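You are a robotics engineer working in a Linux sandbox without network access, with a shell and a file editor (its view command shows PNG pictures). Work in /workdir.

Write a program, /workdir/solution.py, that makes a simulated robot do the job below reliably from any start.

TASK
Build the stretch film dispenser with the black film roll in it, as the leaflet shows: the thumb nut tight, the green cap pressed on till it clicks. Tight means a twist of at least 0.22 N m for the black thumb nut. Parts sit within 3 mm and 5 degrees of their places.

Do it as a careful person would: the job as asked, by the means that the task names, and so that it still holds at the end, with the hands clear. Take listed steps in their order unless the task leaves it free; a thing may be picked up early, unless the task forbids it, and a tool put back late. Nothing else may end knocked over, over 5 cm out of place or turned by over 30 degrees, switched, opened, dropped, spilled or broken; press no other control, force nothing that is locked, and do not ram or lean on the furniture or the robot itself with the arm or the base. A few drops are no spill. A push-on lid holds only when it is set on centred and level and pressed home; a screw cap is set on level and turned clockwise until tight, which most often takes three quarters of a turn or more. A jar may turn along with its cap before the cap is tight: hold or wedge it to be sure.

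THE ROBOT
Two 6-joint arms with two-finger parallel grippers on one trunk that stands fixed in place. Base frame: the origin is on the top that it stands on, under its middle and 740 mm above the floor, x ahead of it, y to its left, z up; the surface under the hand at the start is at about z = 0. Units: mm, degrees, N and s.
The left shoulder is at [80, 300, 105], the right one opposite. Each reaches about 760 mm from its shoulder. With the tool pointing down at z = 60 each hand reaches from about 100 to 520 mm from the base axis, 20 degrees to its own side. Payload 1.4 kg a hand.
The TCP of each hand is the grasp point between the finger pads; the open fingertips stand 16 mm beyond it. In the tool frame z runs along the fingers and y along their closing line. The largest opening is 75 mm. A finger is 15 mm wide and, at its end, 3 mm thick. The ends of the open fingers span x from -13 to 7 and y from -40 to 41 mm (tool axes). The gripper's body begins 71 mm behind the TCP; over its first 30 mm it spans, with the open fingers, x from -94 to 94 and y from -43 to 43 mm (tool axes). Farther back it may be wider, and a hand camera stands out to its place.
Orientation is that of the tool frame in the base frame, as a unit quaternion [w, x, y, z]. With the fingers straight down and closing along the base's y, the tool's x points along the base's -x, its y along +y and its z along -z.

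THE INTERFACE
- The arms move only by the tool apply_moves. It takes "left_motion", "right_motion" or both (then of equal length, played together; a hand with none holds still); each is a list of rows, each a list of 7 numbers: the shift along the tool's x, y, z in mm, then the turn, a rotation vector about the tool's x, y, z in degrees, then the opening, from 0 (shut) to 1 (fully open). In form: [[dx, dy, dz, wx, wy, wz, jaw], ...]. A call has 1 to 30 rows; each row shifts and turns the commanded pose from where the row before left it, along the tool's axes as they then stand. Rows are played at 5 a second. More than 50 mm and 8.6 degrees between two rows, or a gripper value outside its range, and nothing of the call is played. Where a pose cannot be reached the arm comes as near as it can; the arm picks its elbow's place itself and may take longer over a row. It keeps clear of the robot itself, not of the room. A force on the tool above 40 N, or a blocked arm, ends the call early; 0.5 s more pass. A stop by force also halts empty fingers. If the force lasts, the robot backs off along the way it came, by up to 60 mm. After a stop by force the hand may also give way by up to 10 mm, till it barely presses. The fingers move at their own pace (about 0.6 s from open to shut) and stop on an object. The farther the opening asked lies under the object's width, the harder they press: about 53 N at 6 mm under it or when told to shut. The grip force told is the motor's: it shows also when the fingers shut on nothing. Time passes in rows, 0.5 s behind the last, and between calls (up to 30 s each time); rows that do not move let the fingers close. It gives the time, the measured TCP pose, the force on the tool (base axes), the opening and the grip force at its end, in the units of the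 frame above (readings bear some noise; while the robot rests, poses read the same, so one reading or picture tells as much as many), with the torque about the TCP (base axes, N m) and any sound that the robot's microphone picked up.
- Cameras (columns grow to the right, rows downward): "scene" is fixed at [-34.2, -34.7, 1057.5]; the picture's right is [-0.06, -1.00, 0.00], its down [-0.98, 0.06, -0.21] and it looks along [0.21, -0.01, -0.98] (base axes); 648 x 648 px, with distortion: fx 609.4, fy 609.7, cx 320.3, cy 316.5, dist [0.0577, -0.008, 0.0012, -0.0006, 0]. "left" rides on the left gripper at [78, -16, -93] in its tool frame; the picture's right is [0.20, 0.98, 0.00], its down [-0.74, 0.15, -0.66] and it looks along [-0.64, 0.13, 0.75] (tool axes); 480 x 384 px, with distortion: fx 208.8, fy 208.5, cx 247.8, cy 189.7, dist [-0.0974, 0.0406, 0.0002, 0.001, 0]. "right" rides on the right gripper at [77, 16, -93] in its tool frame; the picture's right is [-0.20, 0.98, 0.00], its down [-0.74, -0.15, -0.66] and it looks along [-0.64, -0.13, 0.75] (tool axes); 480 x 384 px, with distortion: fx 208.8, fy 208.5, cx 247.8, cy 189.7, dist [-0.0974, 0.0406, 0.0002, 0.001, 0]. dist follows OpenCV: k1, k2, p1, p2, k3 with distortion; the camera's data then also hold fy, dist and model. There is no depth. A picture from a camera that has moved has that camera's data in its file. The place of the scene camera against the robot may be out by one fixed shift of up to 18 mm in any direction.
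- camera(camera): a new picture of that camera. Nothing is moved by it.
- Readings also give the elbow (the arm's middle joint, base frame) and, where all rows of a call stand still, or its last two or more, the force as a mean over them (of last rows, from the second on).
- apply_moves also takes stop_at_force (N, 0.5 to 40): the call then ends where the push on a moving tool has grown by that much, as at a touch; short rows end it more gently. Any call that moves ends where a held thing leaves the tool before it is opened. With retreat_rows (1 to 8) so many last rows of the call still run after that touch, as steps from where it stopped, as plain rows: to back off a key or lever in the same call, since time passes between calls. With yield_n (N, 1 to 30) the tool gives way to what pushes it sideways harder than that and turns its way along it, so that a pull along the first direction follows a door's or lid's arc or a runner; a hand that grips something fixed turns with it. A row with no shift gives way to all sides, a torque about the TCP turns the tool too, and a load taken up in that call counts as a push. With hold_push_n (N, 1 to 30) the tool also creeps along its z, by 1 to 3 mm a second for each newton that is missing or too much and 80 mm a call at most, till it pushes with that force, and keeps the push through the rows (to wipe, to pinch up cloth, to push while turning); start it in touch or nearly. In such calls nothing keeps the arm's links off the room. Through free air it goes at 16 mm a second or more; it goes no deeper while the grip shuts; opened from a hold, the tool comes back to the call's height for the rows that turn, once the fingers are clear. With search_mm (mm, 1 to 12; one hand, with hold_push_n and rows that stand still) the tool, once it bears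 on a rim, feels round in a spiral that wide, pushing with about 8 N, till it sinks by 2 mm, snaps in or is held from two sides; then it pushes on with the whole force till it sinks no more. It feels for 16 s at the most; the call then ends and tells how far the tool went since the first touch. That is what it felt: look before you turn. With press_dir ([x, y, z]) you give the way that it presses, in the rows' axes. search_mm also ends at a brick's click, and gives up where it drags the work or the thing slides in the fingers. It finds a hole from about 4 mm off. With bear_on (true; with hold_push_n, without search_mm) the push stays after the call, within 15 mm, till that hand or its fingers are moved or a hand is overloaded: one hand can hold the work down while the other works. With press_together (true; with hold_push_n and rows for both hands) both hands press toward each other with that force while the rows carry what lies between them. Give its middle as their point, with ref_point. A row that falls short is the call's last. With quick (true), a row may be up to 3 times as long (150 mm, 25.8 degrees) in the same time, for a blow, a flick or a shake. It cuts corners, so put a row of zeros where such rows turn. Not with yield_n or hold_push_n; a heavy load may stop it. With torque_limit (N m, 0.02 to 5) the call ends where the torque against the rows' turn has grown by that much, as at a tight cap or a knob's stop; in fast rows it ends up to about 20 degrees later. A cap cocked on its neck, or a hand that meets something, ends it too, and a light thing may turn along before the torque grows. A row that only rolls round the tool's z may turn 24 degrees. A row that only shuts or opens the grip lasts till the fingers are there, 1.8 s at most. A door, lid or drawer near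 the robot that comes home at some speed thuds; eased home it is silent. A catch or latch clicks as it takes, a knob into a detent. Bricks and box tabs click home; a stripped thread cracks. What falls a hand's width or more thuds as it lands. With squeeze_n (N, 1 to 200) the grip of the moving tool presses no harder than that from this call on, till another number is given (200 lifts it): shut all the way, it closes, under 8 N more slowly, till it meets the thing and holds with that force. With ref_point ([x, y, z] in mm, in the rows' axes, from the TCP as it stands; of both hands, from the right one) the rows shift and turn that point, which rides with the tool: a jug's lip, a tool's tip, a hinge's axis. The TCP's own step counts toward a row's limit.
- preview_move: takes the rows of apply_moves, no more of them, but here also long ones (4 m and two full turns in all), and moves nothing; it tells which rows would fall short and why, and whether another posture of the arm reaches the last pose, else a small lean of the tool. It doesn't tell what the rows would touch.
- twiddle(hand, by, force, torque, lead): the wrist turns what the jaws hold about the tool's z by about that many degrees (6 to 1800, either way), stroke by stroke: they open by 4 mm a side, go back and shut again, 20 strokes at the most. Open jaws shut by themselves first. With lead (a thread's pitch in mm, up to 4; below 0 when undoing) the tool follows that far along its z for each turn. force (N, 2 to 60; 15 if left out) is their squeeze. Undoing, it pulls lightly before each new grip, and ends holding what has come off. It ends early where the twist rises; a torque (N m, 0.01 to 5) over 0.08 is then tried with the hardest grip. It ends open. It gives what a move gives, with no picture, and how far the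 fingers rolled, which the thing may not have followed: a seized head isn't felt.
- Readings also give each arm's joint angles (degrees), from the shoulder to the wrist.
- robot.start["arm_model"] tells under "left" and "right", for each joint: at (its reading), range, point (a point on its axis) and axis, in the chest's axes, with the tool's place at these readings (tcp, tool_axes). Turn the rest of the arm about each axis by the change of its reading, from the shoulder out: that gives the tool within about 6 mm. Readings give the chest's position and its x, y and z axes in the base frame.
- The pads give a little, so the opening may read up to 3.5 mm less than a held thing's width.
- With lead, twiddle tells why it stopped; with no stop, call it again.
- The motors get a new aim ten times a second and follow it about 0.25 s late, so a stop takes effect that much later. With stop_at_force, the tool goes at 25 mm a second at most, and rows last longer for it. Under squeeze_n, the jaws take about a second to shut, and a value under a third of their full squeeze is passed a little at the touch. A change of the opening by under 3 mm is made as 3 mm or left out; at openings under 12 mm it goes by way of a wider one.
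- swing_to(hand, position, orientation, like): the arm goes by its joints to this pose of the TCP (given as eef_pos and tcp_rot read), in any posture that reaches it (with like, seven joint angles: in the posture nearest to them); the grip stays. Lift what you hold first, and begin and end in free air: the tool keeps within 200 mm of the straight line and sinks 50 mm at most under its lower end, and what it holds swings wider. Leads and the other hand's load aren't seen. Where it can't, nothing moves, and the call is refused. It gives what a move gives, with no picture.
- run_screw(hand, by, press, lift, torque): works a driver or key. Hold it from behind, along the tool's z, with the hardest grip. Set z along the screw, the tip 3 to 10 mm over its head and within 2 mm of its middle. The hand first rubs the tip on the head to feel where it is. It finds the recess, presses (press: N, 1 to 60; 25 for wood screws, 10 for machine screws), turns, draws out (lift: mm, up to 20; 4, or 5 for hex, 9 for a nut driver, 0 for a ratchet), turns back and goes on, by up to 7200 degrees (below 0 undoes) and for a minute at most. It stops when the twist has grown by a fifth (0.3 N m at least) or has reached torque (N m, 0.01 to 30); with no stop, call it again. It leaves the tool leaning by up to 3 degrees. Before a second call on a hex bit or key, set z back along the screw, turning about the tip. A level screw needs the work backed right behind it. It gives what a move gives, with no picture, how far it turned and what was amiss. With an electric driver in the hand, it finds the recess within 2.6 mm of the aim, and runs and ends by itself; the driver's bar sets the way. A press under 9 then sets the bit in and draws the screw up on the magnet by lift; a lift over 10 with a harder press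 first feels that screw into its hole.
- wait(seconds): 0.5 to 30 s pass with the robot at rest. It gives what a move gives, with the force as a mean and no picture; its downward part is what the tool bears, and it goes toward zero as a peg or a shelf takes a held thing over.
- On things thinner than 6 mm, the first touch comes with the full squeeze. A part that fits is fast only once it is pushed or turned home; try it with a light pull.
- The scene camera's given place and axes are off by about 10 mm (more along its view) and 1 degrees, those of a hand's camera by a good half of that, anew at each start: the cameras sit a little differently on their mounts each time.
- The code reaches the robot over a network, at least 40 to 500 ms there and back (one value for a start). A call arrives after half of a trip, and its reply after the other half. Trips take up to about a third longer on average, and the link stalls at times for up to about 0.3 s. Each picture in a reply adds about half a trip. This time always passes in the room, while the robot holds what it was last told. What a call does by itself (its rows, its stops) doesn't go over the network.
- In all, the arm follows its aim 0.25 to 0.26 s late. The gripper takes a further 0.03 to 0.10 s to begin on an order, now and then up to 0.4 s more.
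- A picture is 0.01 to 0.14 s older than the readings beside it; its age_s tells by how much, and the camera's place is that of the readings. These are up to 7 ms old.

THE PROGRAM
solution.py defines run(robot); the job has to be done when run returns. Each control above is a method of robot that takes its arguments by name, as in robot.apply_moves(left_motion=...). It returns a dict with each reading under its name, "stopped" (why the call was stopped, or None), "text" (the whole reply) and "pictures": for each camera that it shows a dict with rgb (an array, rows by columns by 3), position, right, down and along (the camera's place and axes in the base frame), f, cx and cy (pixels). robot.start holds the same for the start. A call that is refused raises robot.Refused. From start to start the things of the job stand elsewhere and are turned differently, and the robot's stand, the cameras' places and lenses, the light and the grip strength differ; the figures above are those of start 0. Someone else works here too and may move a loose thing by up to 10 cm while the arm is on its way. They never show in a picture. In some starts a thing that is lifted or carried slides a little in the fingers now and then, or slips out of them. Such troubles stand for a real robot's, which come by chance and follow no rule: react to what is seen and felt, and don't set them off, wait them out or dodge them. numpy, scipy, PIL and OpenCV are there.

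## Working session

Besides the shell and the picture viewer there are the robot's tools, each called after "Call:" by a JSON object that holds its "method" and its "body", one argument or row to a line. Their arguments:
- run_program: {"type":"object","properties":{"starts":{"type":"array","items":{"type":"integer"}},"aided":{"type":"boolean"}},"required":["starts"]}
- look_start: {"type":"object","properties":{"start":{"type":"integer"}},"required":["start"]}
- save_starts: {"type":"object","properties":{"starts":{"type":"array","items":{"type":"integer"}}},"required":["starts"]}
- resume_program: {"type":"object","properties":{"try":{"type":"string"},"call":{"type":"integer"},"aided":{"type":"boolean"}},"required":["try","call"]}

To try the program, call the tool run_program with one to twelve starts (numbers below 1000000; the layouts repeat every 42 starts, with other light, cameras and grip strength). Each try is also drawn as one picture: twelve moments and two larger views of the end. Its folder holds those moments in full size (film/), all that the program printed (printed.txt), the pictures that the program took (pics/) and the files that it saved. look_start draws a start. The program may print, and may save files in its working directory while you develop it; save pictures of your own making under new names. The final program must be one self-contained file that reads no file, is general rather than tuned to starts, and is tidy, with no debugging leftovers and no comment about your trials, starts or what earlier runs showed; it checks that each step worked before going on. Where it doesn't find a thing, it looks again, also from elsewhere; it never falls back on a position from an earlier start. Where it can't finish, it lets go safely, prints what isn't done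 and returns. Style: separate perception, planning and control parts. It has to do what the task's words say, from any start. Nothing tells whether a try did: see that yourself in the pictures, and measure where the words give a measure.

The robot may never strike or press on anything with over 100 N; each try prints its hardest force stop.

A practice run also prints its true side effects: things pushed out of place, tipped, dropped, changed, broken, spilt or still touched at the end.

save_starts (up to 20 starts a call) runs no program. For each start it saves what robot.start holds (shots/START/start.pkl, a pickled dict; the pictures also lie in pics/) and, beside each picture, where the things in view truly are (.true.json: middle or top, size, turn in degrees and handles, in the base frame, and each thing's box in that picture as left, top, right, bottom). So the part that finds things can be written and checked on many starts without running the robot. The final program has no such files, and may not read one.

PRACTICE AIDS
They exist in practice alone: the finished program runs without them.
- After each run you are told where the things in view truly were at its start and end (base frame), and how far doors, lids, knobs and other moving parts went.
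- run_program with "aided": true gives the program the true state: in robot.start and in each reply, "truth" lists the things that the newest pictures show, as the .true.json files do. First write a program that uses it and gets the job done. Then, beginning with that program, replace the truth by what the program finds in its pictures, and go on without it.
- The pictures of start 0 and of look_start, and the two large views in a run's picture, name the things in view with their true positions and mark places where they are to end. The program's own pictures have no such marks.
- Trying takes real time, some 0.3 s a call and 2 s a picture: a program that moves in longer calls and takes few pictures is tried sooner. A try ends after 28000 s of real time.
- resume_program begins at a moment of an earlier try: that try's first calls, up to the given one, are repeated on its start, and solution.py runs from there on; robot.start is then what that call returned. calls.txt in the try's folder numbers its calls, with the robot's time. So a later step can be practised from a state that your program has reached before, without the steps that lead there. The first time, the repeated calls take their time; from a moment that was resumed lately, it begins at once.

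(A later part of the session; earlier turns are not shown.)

```bash
cd /workdir && cat src/s5_planning.py src/s6_control.py
```

```text
from s4_search import *  # BUILD: drop

# ======================================================================================
# Planning: hand poses and routes that keep clear of everything
# ======================================================================================

FULL_GAP = 75
PAD = np.array([1.5, 0.0, 11.0])
FINGERTIP = np.array([(6.5, 0.0, 16.0), (-5.5, 0.0, 16.0)])
CRUISE = SPINDLE_TOP + 28

# A way to take a part: the tool's pose, its opening, and the part's pose in the tool's frame.
Grasp = namedtuple("Grasp", "cost side frame gap held")
# A way to put a part on: its heading on the base, and the height of its foot when it is let go.
Mounting = namedtuple("Mounting", "cost yaw release")


def other_side(side):
    return SIDES[1 - SIDES.index(side)]


def pinching(point, heading, tilt, at=PAD):
    """The tool's pose that has a point of the tool at a point of the room."""
    rotation = leaning(heading, tilt)
    return pose(point - rotation @ at, rotation)


def release_gap(part):
    return min(FULL_GAP, round(part.width + 14))


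class Space:
    """What a hand has to keep clear of: things, clutter and spheres."""

    def __init__(self, things, clutter, spheres):
        self.things = [(thing.body, inverse(thing.frame), thing.middle,
                        np.linalg.norm(carry(thing.frame, thing.body.hull) - thing.middle, axis=1).max())
                       for thing in things]
        self.clutter = cKDTree(clutter) if len(clutter) else None
        self.spheres = spheres

    def clearance(self, spheres, reach=40.0):
        """The least distance of some spheres from anything, as far as it is under reach."""
        centres, radii = spheres[:, :3], spheres[:, 3]
        least = min(reach, sphere_gap(spheres, self.spheres))
        for body, local, middle, size in self.things:
            near = np.linalg.norm(centres - middle, axis=1) < radii + size + reach
            if near.any():
                least = min(least, (body.distance(carry(local, centres[near])) - radii[near]).min())
        if self.clutter:
            distances = self.clutter.query(centres, distance_upper_bound=reach + radii.max())[0]
            least = min(least, (distances - radii).min() - 5)
        return least


def sphere_gap(some, others):
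    return (cdist(some[:, :3], others[:, :3]) - some[:, 3:] - others[:, 3]).min()


class Planner:
    """Chooses poses by their risk, which is about 1 for a just sufficient margin and 7 for a touch."""

    TOUCH, DETOUR = 7.0, 2.0

    def __init__(self, chains, bench):
        self.chains, self.bench = chains, bench

    def arm_beads(self, side, frame, gap):
        links = link_beads(self.chains[side], self.chains[side].solve(frame))
        return np.concatenate([*links, *(carried_beads(frame, spheres) for spheres in hand_beads(side, gap))])

    def space(self, part=None, target=None, arms=()):
        """All that is on the bench but for one part, which may be given at a new pose."""
        things, clutter = self.bench.fixtures() + self.bench.others(part), self.bench.clutter
        if target:
            things, clutter = things + [target], clutter[target.aside(clutter) > 9]
        return Space(things, clutter, np.concatenate([MAST, *arms]))

    def risk(self, side, frame, gap, space):
        chain = self.chains[side]
        joints = chain.solve(frame)
        room = chain.room(joints)
        if room < 2:
            return np.inf
        fingers, hand = (carried_beads(frame, spheres) for spheres in hand_beads(side, gap))
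        upper, fore = link_beads(chain, joints)
        around = min(space.clearance(hand), sphere_gap(hand, upper), (hand[:, 2] - hand[:, 3]).min() + 2)
        margins = room / 3, space.clearance(fingers + (0, 0, 4, 0)) / 4, around / 9, space.clearance(fore) / 12
        return np.exp(2 - 2 * np.maximum(margins, -2)).sum()

    def worst(self, side, frames, gap, space):
        worst = 0.0
        for frame in frames:
            worst = max(worst, self.risk(side, frame, gap, space))
            if worst == np.inf:
                break
        return worst

    def above(self, side, frame, rise):
        return self.chains[side].eased(raised(frame, rise))

    def column(self, side, frame, height):
        """Poses straight up from one to a height, leaned as the wrist needs it."""
        rise = max(height - frame[2, 3], 0)
        return [self.above(side, frame, step) for step in np.linspace(0, rise, int(rise / 35) + 2)[1:]]

    def crossing(self, side, start, goal):
        """Poses from one high pose to another, by even turns of the joints and never below both."""
        chain, lowest = self.chains[side], min(start[2, 3], goal[2, 3])
        first, last = chain.solve(start), chain.solve(goal)
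        frames = [chain.forward(joints)[0] for joints in np.linspace(first, last, int(abs(last - first).max() / 14) + 2)]
        return [self.above(side, frame, max(lowest - frame[2, 3], 0)) for frame in frames[1:-1]] + [goal]

    def station(self, side, swing, radius, heading, height=250.0):
        """A high pose to look from. Its angles count toward the other arm."""
        chain, sign = self.chains[side], 1 if side == "right" else -1
        position = chain.foot + radius * turn(sign * swing * UP)[:, 0] + height * UP
        return chain.eased(pose(position, leaning(sign * (swing + heading), 0)), 6)

    def holds(self, part, thing):
        """The tool's poses that could take a part, each with the part's pose the way up that it will have."""
        floor = self.bench.ground(thing.middle) + 2
        for way in (thing, thing.flipped()) if part.reversible else (thing,):
            if way.lean < 15:
                headings = bearing(way.frame[:, 0]) + np.array((0, 180)) if part.oblong else range(0, 360, 15)
                tilts = part.tilt + np.array((0, 7, 14, -7, -14, -26, -40))
            else:
                headings, tilts = bearing(way.axis) + np.array((0, 180)), range(-30, 45, 6)
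            for heading, tilt in product(headings, tilts):
                frame = pinching(carry(way.frame, part.hold * UP), heading, tilt)
                if angle_between(frame[:3, 2], -way.axis) < 80:
                    yield raised(frame, max(0, floor - carry(frame, FINGERTIP)[:, 2].min())), way

    def grasps(self, part, thing, sides):
        """All ways to take a part, the cheapest first."""
        space, options = self.space(part, thing), []
        for (frame, way), side in product(self.holds(part, thing), sides):
            chain, held = self.chains[side], inverse(frame) @ way.frame
            tilt = np.degrees(np.arctan2(-held[0, 2], -held[2, 2]))
            effort = (0.02 * abs(tilt - part.tilt) + 0.002 * abs(chain.solve(frame)[5])
                      + 0.003 * max(np.linalg.norm(frame[:2, 3] - chain.foot[:2]) - 400, 0))
            for spare, extra in ((18, 0), (10, 0.3)):
                gap = min(FULL_GAP, round(part.width + spare))
                risk = self.risk(side, frame, gap, space)
                if risk < np.inf:
                    options.append(Grasp(effort + extra + risk, side, frame, gap, held))
                if not 0.5 < risk < np.inf:
                    break
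        return sorted(options, key=lambda option: option.cost)

    def cheapest(self, options, space, onward):
        """The best of some grasps, counting the way up from each and the cost of what follows it."""
        best, known = Grasp(np.inf, *[None] * 4), {}
        for option in options:
            if option.cost >= best.cost:
                break
            key = option.side, *np.round(option.held[:3, 2], 1)
            if key not in known:
                known[key] = onward(option)
            if option.cost + known[key] < best.cost:
                way_up = [self.above(option.side, option.frame, 15)] + self.column(option.side, option.frame, CRUISE)
                cost = option.cost + known[key] + 0.5 * self.worst(option.side, way_up, option.gap, space)
                best = min(best, option._replace(cost=cost), key=lambda grasp: grasp.cost)
        return best

    def direct_grasp(self, part, thing, options):
        space = self.space(part)
        return self.cheapest(options, self.space(part, thing),
                             lambda grasp: self.mounting(grasp.side, part, grasp.held, space, thorough=False).cost)

    def fetching(self, part, thing, sides=SIDES):
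        """The best grasp of a part, and None if it can go on from there, else spots where it is to be set down first."""
        options = self.grasps(part, thing, sides)
        direct = self.direct_grasp(part, thing, options)
        if direct.cost < self.DETOUR + 0.5:
            return direct, None
        space, spots = self.space(part), self.free_spots(part)
        detour = self.cheapest(options, self.space(part, thing),
                               lambda grasp: self.setting_down(grasp.side, part, grasp.held, spots, space)[0])
        return (direct, None) if direct.cost <= detour.cost + self.DETOUR else (detour, spots)

    def free_spots(self, part, count=3):
        """A few roomy places on the mat from which a part can be taken and put on, each with the cost of that."""
        space, spots = self.space(part), []
        places = [np.array((x, y, 0.0)) for x in range(130, 500, 20) for y in range(-300, 301, 20)]
        merits = [space.clearance(np.array([(*place[:2], 5, part.width / 2)]), 60)
                  - 0.15 * max(np.linalg.norm(place - chain.foot) for chain in self.chains.values())
                  - 0.5 * max(200 - np.linalg.norm(place), 0) for place in places]
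        for place in (places[number] for number in np.argsort(merits)[::-1]):
            if len(spots) < count and all(np.linalg.norm(place - other) > 70 for _, other in spots):
                thing = Placed(part.body, pose(place))
                spots.append((self.direct_grasp(part, thing, self.grasps(part, thing, SIDES)).cost, place))
        return spots

    def setting_down(self, side, part, held, spots, space):
        """The cost and the tool's pose for standing a held part on one of some spots, if need be a little leaned."""
        best, gap = (np.inf, None), release_gap(part)
        leans = (0,) if part.oblong else (0, -12, 12, -24, 24) if part.body.height < part.width else (0, -8, 8)
        tilt = np.degrees(np.arctan2(-held[0, 2], -held[2, 2]))
        for (onward, place), swing, lean in product(spots, range(-90, 91, 30), leans):
            frame = pose(rotation=leaning(self.chains[side].radial(place) + swing, tilt + lean))
            part_hull = carry(frame @ held, part.body.hull)
            lowest = min(part_hull[:, 2].min(), carry(frame, FINGERTIP)[:, 2].min())
            frame = shifted(frame, place - (*part_hull[:, :2].mean(0), lowest - 1))
            cost = onward + 0.03 * abs(lean) + 0.002 * abs(swing)
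            if cost < best[0]:
                cost += self.worst(side, [frame, *self.column(side, frame, CRUISE)], gap, space)
                best = min(best, (cost, frame), key=lambda entry: entry[0])
        return best

    def over_seat(self, part, held, yaw, height):
        """The tool's pose that holds a part upright over its seat, with its foot at a height."""
        return self.bench.base @ twist([*part.seat[:2], height, 0, 0, yaw]) @ inverse(held)

    def mounting(self, side, part, held, space, thorough=True):
        """The best heading for putting a held part on, and how far down the hand can bring it."""
        best, gap, seat = Mounting(np.inf, None, None), release_gap(part), part.seat[2]
        for yaw in (90, -90) if part.oblong else range(0, 360, 10 if thorough else 15):
            release = seat + part.drop
            heights = [CRUISE - 6, *np.linspace(part.entries[0], release, int((part.entries[0] - release) / 30) + 2)]
            frames = [self.over_seat(part, held, yaw, height) for height in heights]
            cost = self.worst(side, frames, gap, space) + 0.004 * abs(self.chains[side].solve(frames[1])[5])
            while thorough and cost < best.cost and release > seat:
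                lower = max(release - 6, seat)
                if self.risk(side, self.over_seat(part, held, yaw, lower), gap, space) > cost + 1:
                    break
                release = lower
            best = min(best, Mounting(cost + 0.004 * thorough * (release - seat), yaw, release), key=lambda way: way.cost)
        return best

    def lookout(self, side, point, busy, gap, part):
        """A pose from which a free hand sees a point across the busy hand, which goes through some poses; or None."""
        space = self.space(part, arms=[self.arm_beads(other_side(side), frame, gap) + (0, 0, 0, 12) for frame in busy])
        facing = unit(busy[0][:3, 0] * (1, 1, 0))
        options = []
        for swing, back, height in product(range(-45, 46, 15), (175, 205, 235), (240, 270)):
            heading = self.chains[side].radial(point) + swing
            along = turn(heading * UP)[:, 0]
            frame = pose((*(point - back * along)[:2], height), leaning(heading, 42))
            cost = (along @ facing) ** 2 + 0.003 * (back + height + abs(swing)) - 1.2
            options.append((cost + self.risk(side, frame, FULL_GAP, space), frame))
        cost, frame = min(options, key=lambda option: option[0])
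        return frame if cost < self.TOUCH else None

    def stroke(self, side, part, point, gap):
        """The tilt and the headings, clockwise, of the longest safe turn of the hand about a point; with its cost."""
        space, best = self.space(part), (np.inf, None, None)
        for tilt in (28, 35):
            headings = self.chains[side].radial(point) + np.arange(66, -67, -6)
            risks = np.array([self.risk(side, pinching(point, heading, tilt), gap, space) for heading in headings])
            runs, count = ndimage.label(risks < 2)
            for run in range(1, count + 1):
                chosen = runs == run
                best = min(best, (risks[chosen].mean() - 0.2 * chosen.sum(), tilt, headings[chosen]), key=lambda b: b[0])
        return best

    def pressing(self, side, part, point):
        """The best pose for pressing on a point from above with shut fingers; with its cost."""
        space, options = self.space(part), []
        for swing, tilt in product(range(-60, 61, 15), (20, 26)):
            frame = pinching(point, self.chains[side].radial(point) + swing, tilt, FINGERTIP.mean(0))
            cost = self.worst(side, [frame, raised(frame, 20)], 0, space) + 0.01 * abs(swing) + 0.05 * (tilt - 20)
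            options.append((cost, frame))
        return min(options, key=lambda option: option[0])
from s3_calibration import *  # BUILD: drop

# ======================================================================================
# Control: moving the hands to true poses
# ======================================================================================

FULL_GAP = 75.0


class Rig:
    """The robot, its latest readings and its calibration. All goals are true poses of a tool."""

    ROWS_PER_CALL = 30

    def __init__(self, robot):
        self.robot = robot
        self.chains = {side: Chain(robot.start, side) for side in SIDES}
        self.calibration = Calibration(self.chains)
        self.jaw = {side: 1.0 for side in SIDES}
        self.reply = self.stance = None
        self.take(robot.start)

    def take(self, reply):
        self.reply = reply
        self.stance = {}
        for side in SIDES:
            rotation = Rotation.from_quat(np.roll(reply[side + "_tcp_rot"], -1)).as_matrix()
            self.stance[side] = Stance(pose(reply[side + "_eef_pos"], rotation),
                                       np.array(reply[side + "_joint angles"])[Chain.JOINTS],
                                       reply[side + "_finger_gap"])

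    def tool(self, side):
        return self.calibration.tool(side, self.stance)

    def gap(self, side):
        return self.stance[side].gap

    def force(self, side):
        return np.array(self.reply[side + "_force"], float)

    def look(self, name):
        return View(name, self.robot.camera(camera=name)["pictures"][name], self.stance)

    def reading_for(self, side, goal):
        """What the tool's pose reads when it truly is at the goal."""
        joints = self.chains[side].solve(goal)
        return inverse(self.calibration.arm_error(side, self.stance[side].joints if joints is None else joints)) @ goal

    def rows(self, side, goals, stride, start=None, swing=7.0):
        rows, last = [], self.stance[side].frame if start is None else self.reading_for(side, start)
        for goal in (self.reading_for(side, goal) for goal in goals):
            step = untwist(inverse(last) @ goal)
            count = int(np.ceil(max(np.linalg.norm(step[:3]) / stride, np.linalg.norm(step[3:]) / swing, 0.01)))
            frames = [between(last, goal, k / count) for k in range(count + 1)]
            rows += [untwist(inverse(a) @ b) for a, b in zip(frames, frames[1:])]
            last = goal
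        return rows

    def play(self, side, rows, **options):
        """Plays rows of shifts and turns, and tells why they were stopped, if they were."""
        for first in range(0, len(rows), self.ROWS_PER_CALL):
            motion = [[*map(float, row), self.jaw[side]] for row in rows[first:first + self.ROWS_PER_CALL]]
            self.take(self.robot.apply_moves(**{side + "_motion": motion}, **options))
            if self.reply["stopped"]:
                return self.reply["stopped"]
        return None

    def move(self, side, *goals, stride=30.0, start=None, **options):
        return self.play(side, self.rows(side, goals, stride, start), **options)

    def settle(self, side, goal, point=(0, 0, 0), tolerance=0.8, tries=3):
        """Corrects the tool's pose till a point of it is where the goal puts it."""
        for _ in range(tries):
            tool = self.tool(side)
            if (np.linalg.norm(carry(goal, point) - carry(tool, point)) < tolerance
                    and np.linalg.norm(untwist(inverse(tool) @ goal)[3:]) < 1.5 * tolerance):
                break
            self.move(side, goal)

    def set_gap(self, side, gap, **options):
        self.jaw[side] = float(np.clip(gap / FULL_GAP, 0, 1))
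        self.play(side, [np.zeros(6)], **options)
```

```bash
cd /workdir && cat dev.py a4.py solution.py mont.py; ls runs | tail -15
```

```text
# helpers for offline work
import sys,pickle,glob,json,time,os; sys.path.insert(0,'/workdir/src'); sys.path.insert(0,'/workdir')
for _m in sorted(glob.glob('/workdir/src/s*.py')): exec('from %s import *'%os.path.basename(_m)[:-3])
from mont import mont
np.set_printoptions(suppress=True,linewidth=200,precision=2)
KEY=dict(zip('cork yellow roll red roller bar collar nut cap'.split(),PARTS)); SHORT={p.name:k for k,p in KEY.items()}
def quat(q): return Rotation.from_quat([q[1],q[2],q[3],q[0]]).as_matrix()
def stance_of(r): return {s:Stance(pose(r[s+'_eef_pos'],quat(r[s+'_tcp_rot'])),np.array(r[s+'_joint angles'])[Chain.JOINTS],r[s+'_finger_gap']) for s in SIDES}
def load(fn):
    d=pickle.load(open(fn,'rb')); return View(d['cam'],d['pic'],{k:Stance(*v) for k,v in d['stance'].items()}),d
def draw(f,sc=2,gamma=.7,crop=None):
    v=f.view; im=cv2.resize((255*(v.rgb[:,:,::-1]/255)**gamma).astype(np.uint8),None,fx=sc,fy=sc,interpolation=cv2.INTER_CUBIC)
    e,px,n,own,_=f.scene(v).samples(f.result.values)
    if len(px):
        off,st=v.nearest_edges(px,n,e.tint,.8)
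        for p,o,s in zip(px,off,st): cv2.circle(im,tuple(((p+.5)*sc-.5).round().astype(int)),1,(0,255,255) if abs(o)<.8 and s>.22 else (255,0,255),-1)
    return im if crop is None else im[crop[1]*sc:crop[3]*sc,crop[0]*sc:crop[2]*sc]
from dev import *
import s3_calibration
def go(run):
    t0=time.time(); st=pickle.load(open(run+'/start.pkl','rb')); C=Calibration({k:Chain(st,k) for k in SIDES}); D=[load(f) for f in sorted(glob.glob(run+'/d/*.pkl'))]; T={t['name']:t for v,d in D for t in d['truth']}; V=[v for v,d in D]
    r=T['white guide roller']['centre']; b=np.array([r[0]-83,r[1]+260,0])
    for k in SIDES: C.adopt(C.fit(View(k,st['pictures'][k],stance_of(st)),fingers=True).search())
    B=Bench(C); B.learn_mat(V); log=[]; oc=Calibration.calibrate
    def cal(s,*a): m=oc(s,*a); log.append(int(m)); return m
    Calibration.calibrate=cal; B.find_fixtures(V); Calibration.calibrate=oc; t1=time.time(); B.find_parts(V)
    n=0
    for v in V:
        C.cover(v); f=C.fit(v).refine(); s,c=f.support(*f.fixtures); n+=(s<.55 and c/max(s,.01)>50)
    out=f'{run[5:]} {log} bad{n} base {(B.base[:2,3]-b[:2]).round()}±{C.doubt(BASE.name)[0]:.0f} {bearing(B.base[:,0]):.0f} t{t1-t0:.0f}+{time.time()-t1:.0f} '
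    for k,p in KEY.items():
        q=B.loose.get(p); out+=k+(' -- ' if q is None else ' %.0f/%.0f '%(100*q.support,np.linalg.norm(carry(q.frame,(0,0,p.body.height/2))-T[p.name]['centre'])))
    print(out,flush=True); pickle.dump((C.values,C.covariance,C.fixtures,B.loose,B.clutter,B.mats),open(run+'/bench.pkl','wb'))
from multiprocessing import Pool
if __name__=='__main__': Pool(2).map(go,sorted(sum([glob.glob(a) for a in sys.argv[1:]],[])),1)
import sys; sys.path.insert(0,'/workdir')
from xp import *
ST=[(35,250,-90),(60,320,-90),(45,270,0),(25,260,65),(-20,230,80)]
def run(robot):
    x=X(robot); pickle.dump({k:v for k,v in robot.start.items() if k!='text'},open('start.pkl','wb'))
    def sweep(k,g):
        T=x.tool(k); c=x.chains[k]; a,b=c.solve(T),c.solve(g); n=int(np.abs(a-b).max()/15)+1; W=[]
        for q in np.linspace(a,b,n+1)[1:-1]:
            F=c.forward(q)[0]; W.append(c.eased(raised(F,max(0,245-F[2,3]))))
        x.move(k,*W,g,stride=40,start=T); e=untwist(inverse(x.tool(k))@g)
        if np.abs(e[:3]).max()>15: print(k,e.round())
    def station(k,b,r,dh):
        c=x.chains[k]; sg=1 if k=='right' else -1
        return c.eased(pose(c.foot+r*turn(sg*b*UP)[:,0]+250*UP,leaning(sg*(b+dh),0)),6)
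    for k in SIDES:
        T=x.tool(k); x.move(k,*[x.chains[k].eased(raised(T,h)) for h in (40,80,125)],start=T)
    sweep('right',station('right',*ST[-1]))
    for k in SIDES:
        for st in ST:
            g=station(k,*st); sweep(k,g); x.shot(k,'sv')
    x.shot('scene','sv')
import sys,pickle,glob,numpy as np,cv2
def load(f):
    if f.endswith('pkl'): return pickle.load(open(f,'rb'))['pic']['rgb'][:,:,::-1].copy()
    return cv2.imread(f)
def mont(ims,names,cols,scale,out,gamma=1):
    T=[]
    for im,n in zip(ims,names):
        if gamma!=1: im=(255*(im/255.)**gamma).astype(np.uint8)
        im=cv2.resize(im,None,fx=scale,fy=scale,interpolation=cv2.INTER_CUBIC if scale>1 else cv2.INTER_AREA)
        cv2.putText(im,n,(4,14),0,.5,(0,255,255),1); T.append(im)
    h=max(t.shape[0] for t in T); w=max(t.shape[1] for t in T); rows=(len(T)+cols-1)//cols
    W=np.zeros((rows*h,cols*w,3),np.uint8)
    for i,t in enumerate(T): W[i//cols*h:i//cols*h+t.shape[0],i%cols*w:i%cols*w+t.shape[1]]=t
    cv2.imwrite(out,W)
if __name__=='__main__':
    cols=int(sys.argv[1]); scale=float(sys.argv[2]); fs=sys.argv[3:]
    mont([load(f) for f in fs],[f.split('/')[-1][:-4] for f in fs],cols,scale,'v/m.png',.8)
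030_start33
030_start37
030_start38
030_start6
030_start7
031_start0
031_start10
031_start14
031_start17
031_start21
031_start26
031_start31
031_start33
031_start38
031_start7
```

```bash
cd /workdir && export OMP_NUM_THREADS=1 OPENBLAS_NUM_THREADS=1 && sed -i 's/±{C.doubt(BASE.name)\[0\]:.0f}//' a4.py && time python3 a4.py 'runs/031_*' 2>&1 | tail -30; cat xp.py | head -80
```

```text
031_start0 [10, 10] bad0 base [-1.  1.] -0 t18+11 cork 77/4 yellow 85/7 roll 62/2 red 79/5 roller 79/2 bar 80/11 collar 56/3 nut 78/2 cap 74/2 
031_start10 [9, 9] bad0 base [3. 5.] 1 t19+11 cork 76/9 yellow 84/1 roll 64/8 red 83/11 roller 77/9 bar 78/10 collar 52/8 nut 73/11 cap 87/5 
031_start14 [11, 11] bad0 base [-3. -4.] -1 t17+9 cork 86/3 yellow 90/3 roll 60/13 red 92/8 roller 76/10 bar 77/7 collar 49/6 nut 84/9 cap 43/10 
031_start17 [10, 10] bad0 base [5. 1.] -0 t15+11 cork 74/10 yellow 77/4 roll 71/2 red 91/6 roller 72/5 bar 80/6 collar 61/7 nut 78/3 cap 63/3 
031_start21 [10, 10] bad1 base [8. 3.] 0 t16+12 cork 53/10 yellow 75/8 roll 59/4 red 89/13 roller 76/11 bar 81/18 collar 72/16 nut 61/8 cap 53/10 
031_start26 [10, 10] bad0 base [14.  1.] -0 t15+11 cork 84/12 yellow 82/10 roll 65/16 red 89/19 roller 79/14 bar 83/24 collar 49/17 nut 71/16 cap 74/13 
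031_start33 [10, 10] bad0 base [-4.  1.] 1 t15+7 cork 88/6 yellow 87/9 roll 65/15 red 85/1 roller 69/2 bar 84/2 collar 54/7 nut 71/1 cap 80/4 
031_start31 [9, 9] bad0 base [-3. -1.] 0 t15+8 cork 76/1 yellow 83/7 roll 69/7 red 93/4 roller 72/3 bar 80/3 collar 45/4 nut 80/4 cap 78/4 
031_start38 [11, 11] bad0 base [ 4. -2.] -0 t11+8 cork 76/8 yellow 81/6 roll 71/3 red 90/3 roller 75/5 bar 79/6 collar 54/2 nut 81/4 cap 86/5 
031_start7 [10, 10] bad0 base [-1.  0.] 0 t13+7 cork 87/3 yellow 81/7 roll 70/7 red 90/4 roller 78/2 bar 79/4 collar 52/2 nut 74/3 cap 87/3 
# helpers for experiments on the robot
import os
from dev import *
from s6_control import *
NAMES=dict(cork='cork brake disc',yellow='yellow core plug',roll='black film roll',red='red core plug',roller='white guide roller',bar='bridge bar',collar='brass collar',nut='black thumb nut',cap='green end cap',base='dispenser base')
class X(Rig):
    def __init__(s,robot,cal=None):
        if 'arm_model' not in robot.start:
            robot.start={**pickle.load(open('/workdir/shots/0/start.pkl','rb')),**robot.start}
        super().__init__(robot); s.n=0; s.truth={}; os.makedirs('d',exist_ok=True); s.calls=0
        s.jaw={k:min(1,s.gap(k)/75) if s.reply[k+'_finger_force']<2 else 0. for k in SIDES}
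        if cal:
            c=s.calibration; c.values,c.covariance,fx=pickle.load(open(cal,'rb')); c.fixtures={BASE:fx[0],BOARD:fx[1]}
    def play(s,side,rows,**k):
        r=super().play(side,rows,**k); extra=[l for l in s.reply['text'].split('\n') if not l.startswith(('left_','right_','left joints','right joints','chest','t:'))]
        if extra: print('      >>',side,extra)
        return r
    def move(s,side,*g,**k):
        r=super().move(side,*g,**k); e=np.linalg.norm(s.tool(side)[:3,3]-g[-1][:3,3])
        if e>14 and 'start' not in k: print('SHORT',side,e,g[-1][:3,3],s.chains[side].room(s.chains[side].solve(g[-1]))); raise SystemExit
        return r
    def save(s):
        c=s.calibration; pickle.dump((c.values,c.covariance,[c.fixtures[BASE],c.fixtures[BOARD]]),open('cal.pkl','wb'))
    def shot(s,name,tag=''):
        r=s.robot.camera(camera=name); tr=r.get('truth') or []
        if isinstance(tr,dict): tr=tr.get('things',[])
        for t in tr: s.truth[t['name']]=t
        pickle.dump(dict(pic=r['pictures'][name],cam=name,stance={k:tuple(v) for k,v in s.stance.items()},truth=tr,values=s.calibration.values.copy()),open(f'd/{s.n:03d}_{name[0]}_{tag}.pkl','wb')); s.n+=1
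        return View(name,r['pictures'][name],s.stance)
    def cal(s,side,tag='cal',search=False,**k):
        f=s.calibration.fit(s.shot(side,tag),fingers=s.gap(side)>70,search=search,**k); s.calibration.adopt(f); return f
    def tr(s,key,cam='scene'):
        if cam: s.shot(cam,'tr')
        t=s.truth[NAMES[key]]; return np.array(t['centre'],float),t['tilt'],t['yaw']
    def head(s,side,p): return bearing(np.array(p)[:2]-s.chains[side].foot[:2])
    def at(s,side,p,tilt,dh=0,off=(0,0,0),head=None):
        R=leaning((s.head(side,p) if head is None else head)+dh,tilt); return pose(np.array(p,float)-R@off,R)
    def go(s,side,g,point=(0,0,0),**k):
        room=s.chains[side].room(s.chains[side].solve(g))
        if room<1: print('ROOM',room)
        r=s.move(side,g,**k)
        if r: print('STOP',r)
        else: s.settle(side,g,point)
    def say(s,side,tag,point=(0,0,0)):
        r=s.reply; extra=[l for l in r['text'].split('\n') if not l.startswith(('left','right','chest','t:'))]
        print(tag,'t',r['t'],carry(s.tool(side),point).round(1),'F',s.force(side),'T',r[side+'_wrist_torque'],'gap',s.gap(side),r[side+'_finger_force'])
    def boot(s,base):
        c=s.calibration
        for k in SIDES: c.adopt(c.fit(View(k,s.robot.start['pictures'][k],s.stance),fingers=True,search=True))
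        c.fixtures={BASE:pose((*base,0)),BOARD:pose((base[0]+25,base[1]-215,0))}
        for k in SIDES: s.move(k,pose(s.tool(k)[:3,3]+[-10,0,100],leaning(0,25)))
        for k in SIDES:
            b=np.array([*base,0.]); u=unit((b-s.chains[k].foot)*[1,1,0])
            for i,(back,z,tilt,dh) in enumerate([(130,240,22,0),(60,235,28,-25),(60,235,28,25),(130,200,15,0)]):
                s.go(k,s.at(k,b-back*u+[0,0,z],tilt,dh)); f=s.cal(k,search=i<2); print(k,f.result.support)
            s.park(k)
        s.save()
    def park(s,k):
        s.move(k,pose((300,330 if k=='left' else -330,260),leaning(0,35)))
def load(fn):
    d=pickle.load(open(fn,'rb')); return View(d['cam'],d['pic'],{k:Stance(*v) for k,v in d['stance'].items()}),d
BODY=dict(cork=CORK,yellow=YELLOW,roll=ROLL,red=RED,roller=ROLLER,bar=BAR,collar=COLLAR,nut=NUT,cap=CAP)
WIDTH=dict(cork=54,yellow=58,roll=56,red=58,roller=26,bar=28,collar=22,nut=38,cap=18)
def raised(T,z): return shifted(T,[0,0,z])
def high(x,side,z=240):
    T=x.tool(side); return pose((T[0,3],T[1,3],max(T[2,3],z)),T[:3,:3])
def pick(x,key,side,tilt,dh,h,tz=10,squeeze=20,head=None,drag=(0,0,0),z=240):
    """h: height of the grasp point on the part, tz: its place along the fingers"""
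    c,_,yaw=x.tr(key); c=c+x.calibration.fixture(BASE)[:3,3]-[305,15,0]; c[2]=max(0,x.truth[NAMES[key]]['foot_top_z'][0])
    pl=Placed(BODY[key],pose(c,turn([0,0,wrapped(yaw+90,180) if key=='bar' else 0])),(3,3,.3,0,0,3*(key=='bar')))
    gp=(0.5 if tz<15 else 2.5,0,tz)
    def G():
        if key=='bar': return x.at(side,pl.position+[0,0,h],tilt,0,gp,head=bearing(pl.frame[:,1]*(1 if side=='right' else -1)))
        return x.at(side,pl.position+[0,0,h],tilt,dh,gp,head)
    g=G(); x.set_gap(side,min(75,WIDTH[key]+24),squeeze_n=200); pre=g@pose((0,0,-45))
    x.move(side,high(x,side,z),x.at(side,(*pre[:2,3],max(z,pre[2,3])),35)); x.go(side,pre,gp)
    for stage in (22,0):
        f=x.calibration.fit(x.shot(side,key+'_look'),[pl],search=stage>0,fixtures=[]); q=f.found(); x.calibration.adopt(f)
        seen=x.calibration.camera(f.view)@inverse(f.camera)@q.frame
        print(key,'seen',(seen[:3,3]-c).round(1),'sup %.2f'%q.support); pl=replace(pl,frame=pose(seen[:3,3],q.frame[:3,:3]),doubt=(1.5,1.5,.5,0,0,1.*(key=='bar')))
real	2m5.649s
user	4m3.441s
sys	0m2.064s
```

View /workdir/start0/pics/000_scene.png

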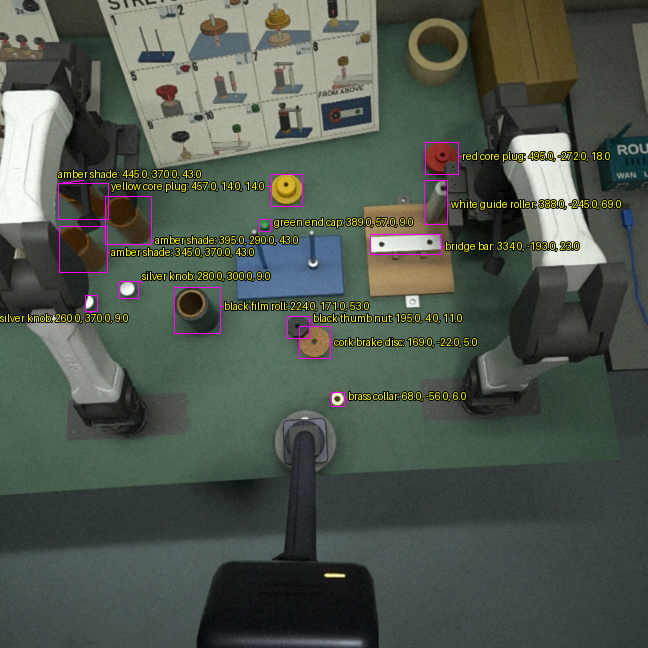

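```bash
cd /workdir && sed -n 80,200p xp.py; cat a7.py; cat runs/029*/printed.txt | tail -30
```

```text
        print(key,'seen',(seen[:3,3]-c).round(1),'sup %.2f'%q.support); pl=replace(pl,frame=pose(seen[:3,3],q.frame[:3,:3]),doubt=(1.5,1.5,.5,0,0,1.*(key=='bar')))
        g=G(); x.go(side,g@pose((0,0,-stage)),gp,stride=10)
    x.shot(side,key+'_at'); x.say(side,'at',gp); x.set_gap(side,0,squeeze_n=squeeze); x.play(side,[np.zeros(6)]*2); x.say(side,'shut',gp)
    T=x.tool(side); held=inverse(T)@pose(pl.position,turn([0,0,bearing(T[:,1])-90-(90 if key=='bar' and side=='right' else -90 if key=='bar' else 0)])); held[1,3]=0
    x.move(side,shifted(T,np.array(drag)+[0,0,2]),shifted(T,np.array(drag)+[0,0,30]),stride=8)
    return Placed(BODY[key],held,(2,.3,2,.4,3,.3*(key=='bar')),side)
def inhand(x,pl,cams,tag='',blockers=(),search=True):
    for cam in cams:
        f=x.calibration.fit(x.shot(cam,pl.body.name.split()[-1]+tag),[pl],blockers,search=search); x.calibration.adopt(f); q=f.found()
        fr=f.place(f.result.values); rel=inverse(fr[1])@fr[0]
        print('  ',cam,'moved',untwist(inverse(pl.frame)@q.frame).round(2),'sup',f.result.support,'in base',rel[:3,3].round(2),'axis',np.degrees(rel[:2,2]).round(1))
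        if cam==pl.holder: pl=replace(pl,frame=q.frame)
    return pl
def over(x,pl,rod,z,dh=0,head=None):
    p=carry(x.calibration.fixture(BASE),(*rod,z)); hd=(x.head(pl.holder,p) if head is None else head)+dh
    return pose(p,turn([0,0,hd]))@inverse(pl.frame)
def watch(x,side,rod,z=235,back=175,tilt=42,dh=0):
    p=carry(x.calibration.fixture(BASE),(*rod,z)); u=turn([0,0,x.head(side,p)+dh])[:,0]
    x.move(side,high(x,side)); x.go(side,x.at(side,p-back*u,tilt,head=bearing(u)))
def align(x,pl,rod,z,other,n=2,dh=0,head=None,key=None,blockers=()):
    s=pl.holder
    for i in range(n):
        pl=inhand(x,pl,[s]+([other] if other else []),blockers=blockers)
        if key: print('   truth',x.tr(key,None))
        x.go(s,over(x,pl,rod,z,dh,head),pl.position)
    return pl
def down(x,pl,rod,zs,key,other,dh=0,head=None,off=(0,0,0),stride=3,**k):
    s=pl.holder; aim=x.tool(s)
    for z in zs:
        g=shifted(over(x,pl,rod,z,dh,head),off); r=x.move(s,g,stride=stride,start=aim,**k); aim=g; x.say(s,f'down {z}',pl.position); x.shot(s,key+'_down'); x.shot(other,key+'_down'); print('   truth',x.tr(key,None))
        if r or carry(x.tool(s),pl.position)[2]>z+5: print('BLOCKED'); break
    if not r: x.move(s,x.tool(s),start=aim)
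def leave(x,s,key,gap=75,back=40,z=225):
    x.set_gap(s,gap,squeeze_n=200); x.say(s,'open'); x.move(s,x.tool(s)@pose((0,0,-back)),stride=15); x.shot(s,key+'_away'); print(key,'ends',x.tr(key)); x.move(s,high(x,s,z)); x.save(); x.robot.wait(seconds=.5)
SEAT=dict(cork=(SPINDLE,18),yellow=(SPINDLE,28),roll=(SPINDLE,38),red=(SPINDLE,125),roller=(POST,38),bar=((0,0),161),collar=(SPINDLE,171),nut=(SPINDLE,183),cap=(POST,171))
def stack(x,key):
    out=[]
    for k,(rod,z) in SEAT.items():
        if k==key: return out
        out.append(Placed(BODY[k],x.calibration.fixture(BASE)@pose((*rod,z))))
def fuse(x,pl,cams,key):
    """both cameras in turn; returns the part and its pose in the base's frame as the pictures show it"""
    rels=[]
    for cam in cams:
        f=x.calibration.fit(x.shot(cam,key+'_h'),[pl],stack(x,key),search=True); x.calibration.adopt(f); q=f.found()
        fr=f.place(f.result.values); rel=inverse(fr[1])@fr[0]; rels.append(rel)
        print('  ',cam,'moved',untwist(inverse(pl.frame)@q.frame).round(1),'sup',f.result.support,'in base',rel[:3,3].round(2),'axis',np.degrees(rel[:2,2]).round(1),'yaw %.1f'%bearing(rel[:,0]))
        pl=replace(pl,frame=q.frame,doubt=tuple(np.where(np.array(pl.doubt)>0,np.sqrt(np.diag(q.covariance))+[.7,.1,.2,.1,.3,.1],0)))
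    return replace(pl,doubt=(2,.3,2,.4,2,.3*(key=='bar')))
def fine(x,s,g,point,tol=.5):
    for i in range(7):
        e=carry(x.tool(s),point)-carry(g,point)
        if np.hypot(*e[:2])<tol and abs(e[2])<1.5: break
        x.move(s,g)
    print('   fine',i,e.round(1))
def insert(x,pl,rod,top,key,other,head=None,depth=10,dh=0):
    s=pl.holder
    for attempt in range(4):
        for i in range(2):
            pl=fuse(x,pl,[s,other],key); print('   truth',x.tr(key,None)); g=over(x,pl,rod,top+4,dh,head); fine(x,s,g,pl.position)
        aim=shifted(g,[0,0,-4-depth]); x.move(s,aim,start=g,stride=3); x.say(s,'try',pl.position); print('   truth',x.tr(key,other))
        if carry(x.tool(s),pl.position)[2]<top-2.5: return pl
        x.move(s,shifted(g,[0,0,2]),start=aim,stride=5)
    raise SystemExit
def preview(x,side,*goals):
    rows=[];last=x.stance[side].frame
    for g in goals:
        g=x.reading_for(side,g); rows.append([*map(float,untwist(inverse(last)@g)),x.jaw[side]]); last=g
    return x.robot.preview_move(**{side+'_motion':rows})['text']
from dev import *
from multiprocessing import Pool
def truth(n):
    T={}
    for f in glob.glob(f'shots/{n}/pics/000_*.true.json'):
        for t in json.load(open(f))['things']: T[t['name'] if t['name'] in SHORT else t['name']+str(t['centre'])]=t
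    return T
def go(n):
    st=pickle.load(open(f'shots/{n}/start.pkl','rb')); C=Calibration({k:Chain(st,k) for k in SIDES}); B=Bench(C); T=truth(n); r=T[ROLLER.name]['centre']; b=np.array([r[0]-83,r[1]+260,0.]); b[:2]=np.round(b[:2]/5)*5
    C.set_fixture(BASE,pose(b)); C.set_fixture(BOARD,pose(b+[25,-215,0])); P=Planner(C.chains,B); cl=[]
    for x,y,rad,h in [(90,275,27,85),(140,355,27,85),(40,355,27,85),(-25,285,13,18),(-45,355,13,18)]:
        cl+=[(b[0]+x+i,b[1]+y+j,z) for i in range(-27,28,6) for j in range(-27,28,6) for z in range(6,h+12,12) if np.hypot(i,j)<rad]
    cl+=[(b[0]+268+i,b[1]+j,z) for i in range(0,60,6) for j in range(-170,170,6) for z in range(6,160,12)]; B.clutter=np.array(cl)
    for p in PARTS:
        t=T.get(p.name)
        if t: c=np.array(t['centre'],float); B.loose[p]=Placed(p.body,pose(c*(1,1,0))@resting(p.body,t['tilt'] if t['tilt']>10 else 0,t['yaw']+(90*(t['tilt']>10)),max(0,t['foot_top_z'][0])))
    out=f'{n:2d}'; t0=time.time()
    for k,p in KEY.items():
        if p not in B.loose: continue
        g,spots=P.fetching(p,B.loose[p])
        if spots:
            c,f=P.setting_down(g.side,p,g.held,spots,P.space(p)); q=(f@g.held); out+=f' DETOUR({g.side[0]},{g.cost:.1f},{q[:2,3].round()},lean{angle_between(q[:3,2],UP):.0f})'
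            g,spots=P.fetching(p,Placed(p.body,pose(q[:3,3]*(1,1,0))))
        if g.side is None: out+=f' {k}:NONE'; continue
        m=P.mounting(g.side,p,g.held,P.space(p)); busy=[P.over_seat(p,g.held,m.yaw,h) for h in (CRUISE,p.entries[0],m.release)]
        lo=P.lookout(other_side(g.side),carry(B.base,p.seat),busy,release_gap(p),p); tilt=np.degrees(np.arctan2(-g.held[0,2],-g.held[2,2]))
        out+=f' {k}:{g.side[0]}{tilt:.0f},{g.cost:.1f}'+('!!' if g.cost>6 else '')+(f'+{m.release-p.seat[2]:.0f}' if m.release>p.seat[2] else '')+('X' if lo is None else '')
        del B.loose[p]; B.mounted[p]=twist([*p.seat,0,0,90])
        if k=='nut': s=[P.stroke(sd,p,carry(B.base,(0,43,200)),54) for sd in SIDES]; out+='[%s]'%','.join(str(0 if x[2] is None else 6*len(x[2])) for x in s)
    print(out,'%.0fs'%(time.time()-t0),flush=True)
if __name__=='__main__': Pool(2).map(go,[int(a) for a in sys.argv[1:]] or range(40),1)
b t 948.2 [306.4 -25.  211.1] F [-2.   3.9 -4.4] T [-0.02, -0.04, -0.01] gap 0.0 40.8
   truth (array([305., -28., 182.]), 0, -160.0) [173.0, 190.0]
down 8 t 950.1 [306.8 -25.1 202.8] F [ 1.8 -3.   2.4] T [0.01, 0.01, -0.01] gap 0.0 40.1
down 16 t 951.7 [306.3 -25.5 195.4] F [ 3.2 -2.7  2. ] T [0.03, 0.02, -0.02] gap 0.0 40.9
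down 24 t 953.4 [306.9 -26.4 194. ] F [ 1.7 -1.1  4.8] T [0.07, 0.04, -0.01] gap 0.0 40.8
down 32 t 955.1 [307.2 -26.7 193.8] F [ 2.5 -3.4  9.4] T [0.1, 0.05, 0.0] gap 0.0 41.0
down 40 t 956.8 [306.6 -27.7 193.6] F [ 2.5 -1.6 11. ] T [0.12, 0.05, -0.01] gap 0.0 40.9
      >> left ['heard: snap']
down 48 t 958.5 [307.2 -26.8 192.4] F [-0.4  0.3 11. ] T [0.11, 0.08, 0.02] gap 0.0 41.4
down 56 t 960.2 [307.1 -27.1 192.2] F [-1.2  1.3 13.3] T [0.12, 0.05, -0.03] gap 0.0 40.4
down 64 t 961.8 [306.7 -27.7 192. ] F [-1.9  2.9 16. ] T [0.13, 0.05, 0.03] gap 0.0 40.6
down 72 t 963.5 [307.3 -27.5 191.8] F [-2.6  3.5 18. ] T [0.13, 0.1, 0.02] gap 0.0 40.6
down 80 t 965.1 [307.6 -27.7 191.6] F [-2.9  5.2 18.9] T [0.22, 0.02, 0.05] gap 0.0 40.6
down 88 t 966.8 [307.5 -28.7 188.5] F [-3.8  5.5 21. ] T [0.14, 0.09, 0.05] gap 0.0 41.1
end t 966.8 [307.5 -28.7 188.5] F [-3.8  5.5 21. ] T [0.14, 0.09, 0.05] gap 0.0 41.1
   truth (array([305., -28., 180.]), 0, -160.0) [172.0, 189.0]
```

```bash
cd /workdir && df -h . | tail -1; du -sh runs; ls runs/031_start0 runs/031_start0/pics | head -40; cat runs/031_start0/calls.txt | head -5; grep -l "torque grew" runs/*/printed.txt; cat runs/027*/printed.txt | tail -20
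```

```text
/dev/vda        252G  2.6G   79G   4% /
1011M	runs
runs/031_start0:
bench.pkl
calls.txt
d
film
film.png
pics
printed.txt
solution.py
start.pkl

runs/031_start0/pics:
000_left.json
000_left.png
000_right.json
000_right.png
000_scene.json
000_scene.png
006_left.json
006_left.png
008_left.json
008_left.png
011_left.json
011_left.png
014_left.json
014_left.png
016_left.json
016_left.png
019_right.json
019_right.png
021_right.json
021_right.png
024_right.json
024_right.png
026_right.json
026_right.png
028_right.json
028_right.png
029_scene.json
029_scene.png
1 1.8 s apply_moves
2 3.7 s apply_moves
3 6.4 s apply_moves
4 9.5 s apply_moves
5 9.7 s camera
runs/023_start0/printed.txt
down 40 t 961.1 [307.5 -26.6 193.2] F [-1.5  2.4 14.4] T [0.15, 0.05, 0.04] gap 0.0 40.1
   truth (array([305., -28., 182.]), 0, -160.0) [173.0, 190.0] (array([305.,  15.,  98.]), 0, -90.0)
down 45 t 962.4 [307.5 -26.5 193. ] F [-1.3  3.4 15.3] T [0.12, 0.05, -0.03] gap 0.0 41.0
   truth (array([305., -28., 182.]), 0, -160.0) [173.0, 190.0] (array([305.,  15.,  98.]), 0, -90.0)
down 50 t 963.7 [307.7 -26.7 193. ] F [-1.8  2.3 16.6] T [0.13, 0.07, 0.02] gap 0.0 41.7
   truth (array([305., -28., 182.]), 0, -160.0) [173.0, 190.0] (array([305.,  15.,  98.]), 0, -90.0)
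down 55 t 965.0 [307.9 -26.7 192.7] F [-2.3  4.1 18.8] T [0.13, 0.08, 0.0] gap 0.0 40.3
   truth (array([305., -28., 182.]), 0, -160.0) [173.0, 190.0] (array([305.,  15.,  98.]), 0, -90.0)
down 60 t 966.3 [307.9 -26.8 192.5] F [-3.4  4.2 18.7] T [0.19, 0.1, 0.0] gap 0.0 41.1
   truth (array([305., -28., 182.]), 0, -160.0) [173.0, 190.0] (array([305.,  15.,  98.]), 0, -90.0)
down 65 t 967.6 [307.7 -27.3 192.1] F [-3.7  5.5 19.4] T [0.17, 0.1, 0.02] gap 0.0 40.5
   truth (array([305., -28., 182.]), 0, -160.0) [173.0, 190.0] (array([305.,  15.,  98.]), 0, -90.0)
down 70 t 968.9 [307.5 -28.1 190.3] F [-2.8  5.1 22.9] T [0.22, 0.1, -0.03] gap 0.0 41.5
   truth (array([305., -28., 182.]), 0, -160.0) [173.0, 190.0] (array([305.,  15.,  98.]), 0, -90.0)
down 75 t 970.2 [308.  -28.1 188.8] F [-5.5  4.7 21.9] T [0.14, 0.1, -0.01] gap 0.0 41.1
   truth (array([305., -28., 182.]), 0, -160.0) [173.0, 190.0] (array([305.,  15.,  98.]), 0, -90.0)
down 80 t 971.5 [307.7 -28.  187.7] F [-4.8  7.8 24.3] T [0.11, 0.09, -0.02] gap 0.0 41.0
   truth (array([305., -28., 182.]), 0, -160.0) [173.0, 190.0] (array([305.,  15.,  98.]), 0, -90.0)
back t 975.1 [306.7 -26.2 212.3] F [-2.6  4.3 -2.8] T [-0.04, -0.01, -0.07] gap 0.0 40.9
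   truth (array([305., -28., 182.]), 0, -160.0) [173.0, 190.0] (array([305.,  15.,  98.]), 0, -90.0)
```

```bash
cd /workdir && for r in 021 022 023 024 025; do echo "== $r"; ls -d runs/$r*; grep -c . runs/$r*/printed.txt; done; cat runs/023*/solution.py; grep -n "torque" runs/02*/printed.txt | head; 
```

```text
== 021
runs/021_start0
36
== 022
runs/022_start0
73
== 023
runs/023_start0
25
== 024
runs/024_start0
26
== 025
runs/025_start0
3
import sys; sys.path.insert(0,'/workdir')
from xp import *
import re
def run(robot):
    x=X(robot,'/workdir/cal_e.pkl'); s,o='left','right'
    x.set_gap(s,55,squeeze_n=200)
    gp=(0.5,0,8); p=np.array([307.5,59,200.5])
    for n in range(14):
        T=x.tool(s); h=bearing(T[:,1])-90; h0=x.head(s,p)
        G=lambda dh:x.at(s,p,28,dh,gp)
        x.move(s,*[G(d) for d in np.linspace(h-h0,65,19)[1:]]); x.settle(s,G(65),gp)
        x.set_gap(s,0)
        aim=x.tool(s); q=carry(aim,gp)
        gs=[turned_about(aim,q,[0,0,-a]) for a in range(6,121,6)]; r=x.move(s,*gs,start=aim,torque_limit=0.3); aim=gs[-1]; x.say(s,'turn',gp)
        print('   truth',x.tr('nut',o),x.tr('base',None), 'lag %.1f'%(bearing(x.tool(s)[:,1])-bearing(aim[:,1])),r)
        if r: break
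        p[2]-=1.25/3
        x.set_gap(s,55)
    x.robot.wait(seconds=1)
runs/023_start0/printed.txt:23:      >> left ['stopped in row 6 (left hand): the torque grew by the amount asked; the commanded pose is now the measured one']
runs/023_start0/printed.txt:25:   truth (array([305.,  58., 193.]), 0, -51.0) (array([305.,  15.,  98.]), 0, -90.0) lag 93.7 stopped in row 6 (left hand): the torque grew by the amount asked; the commanded pose is now the measured one
```

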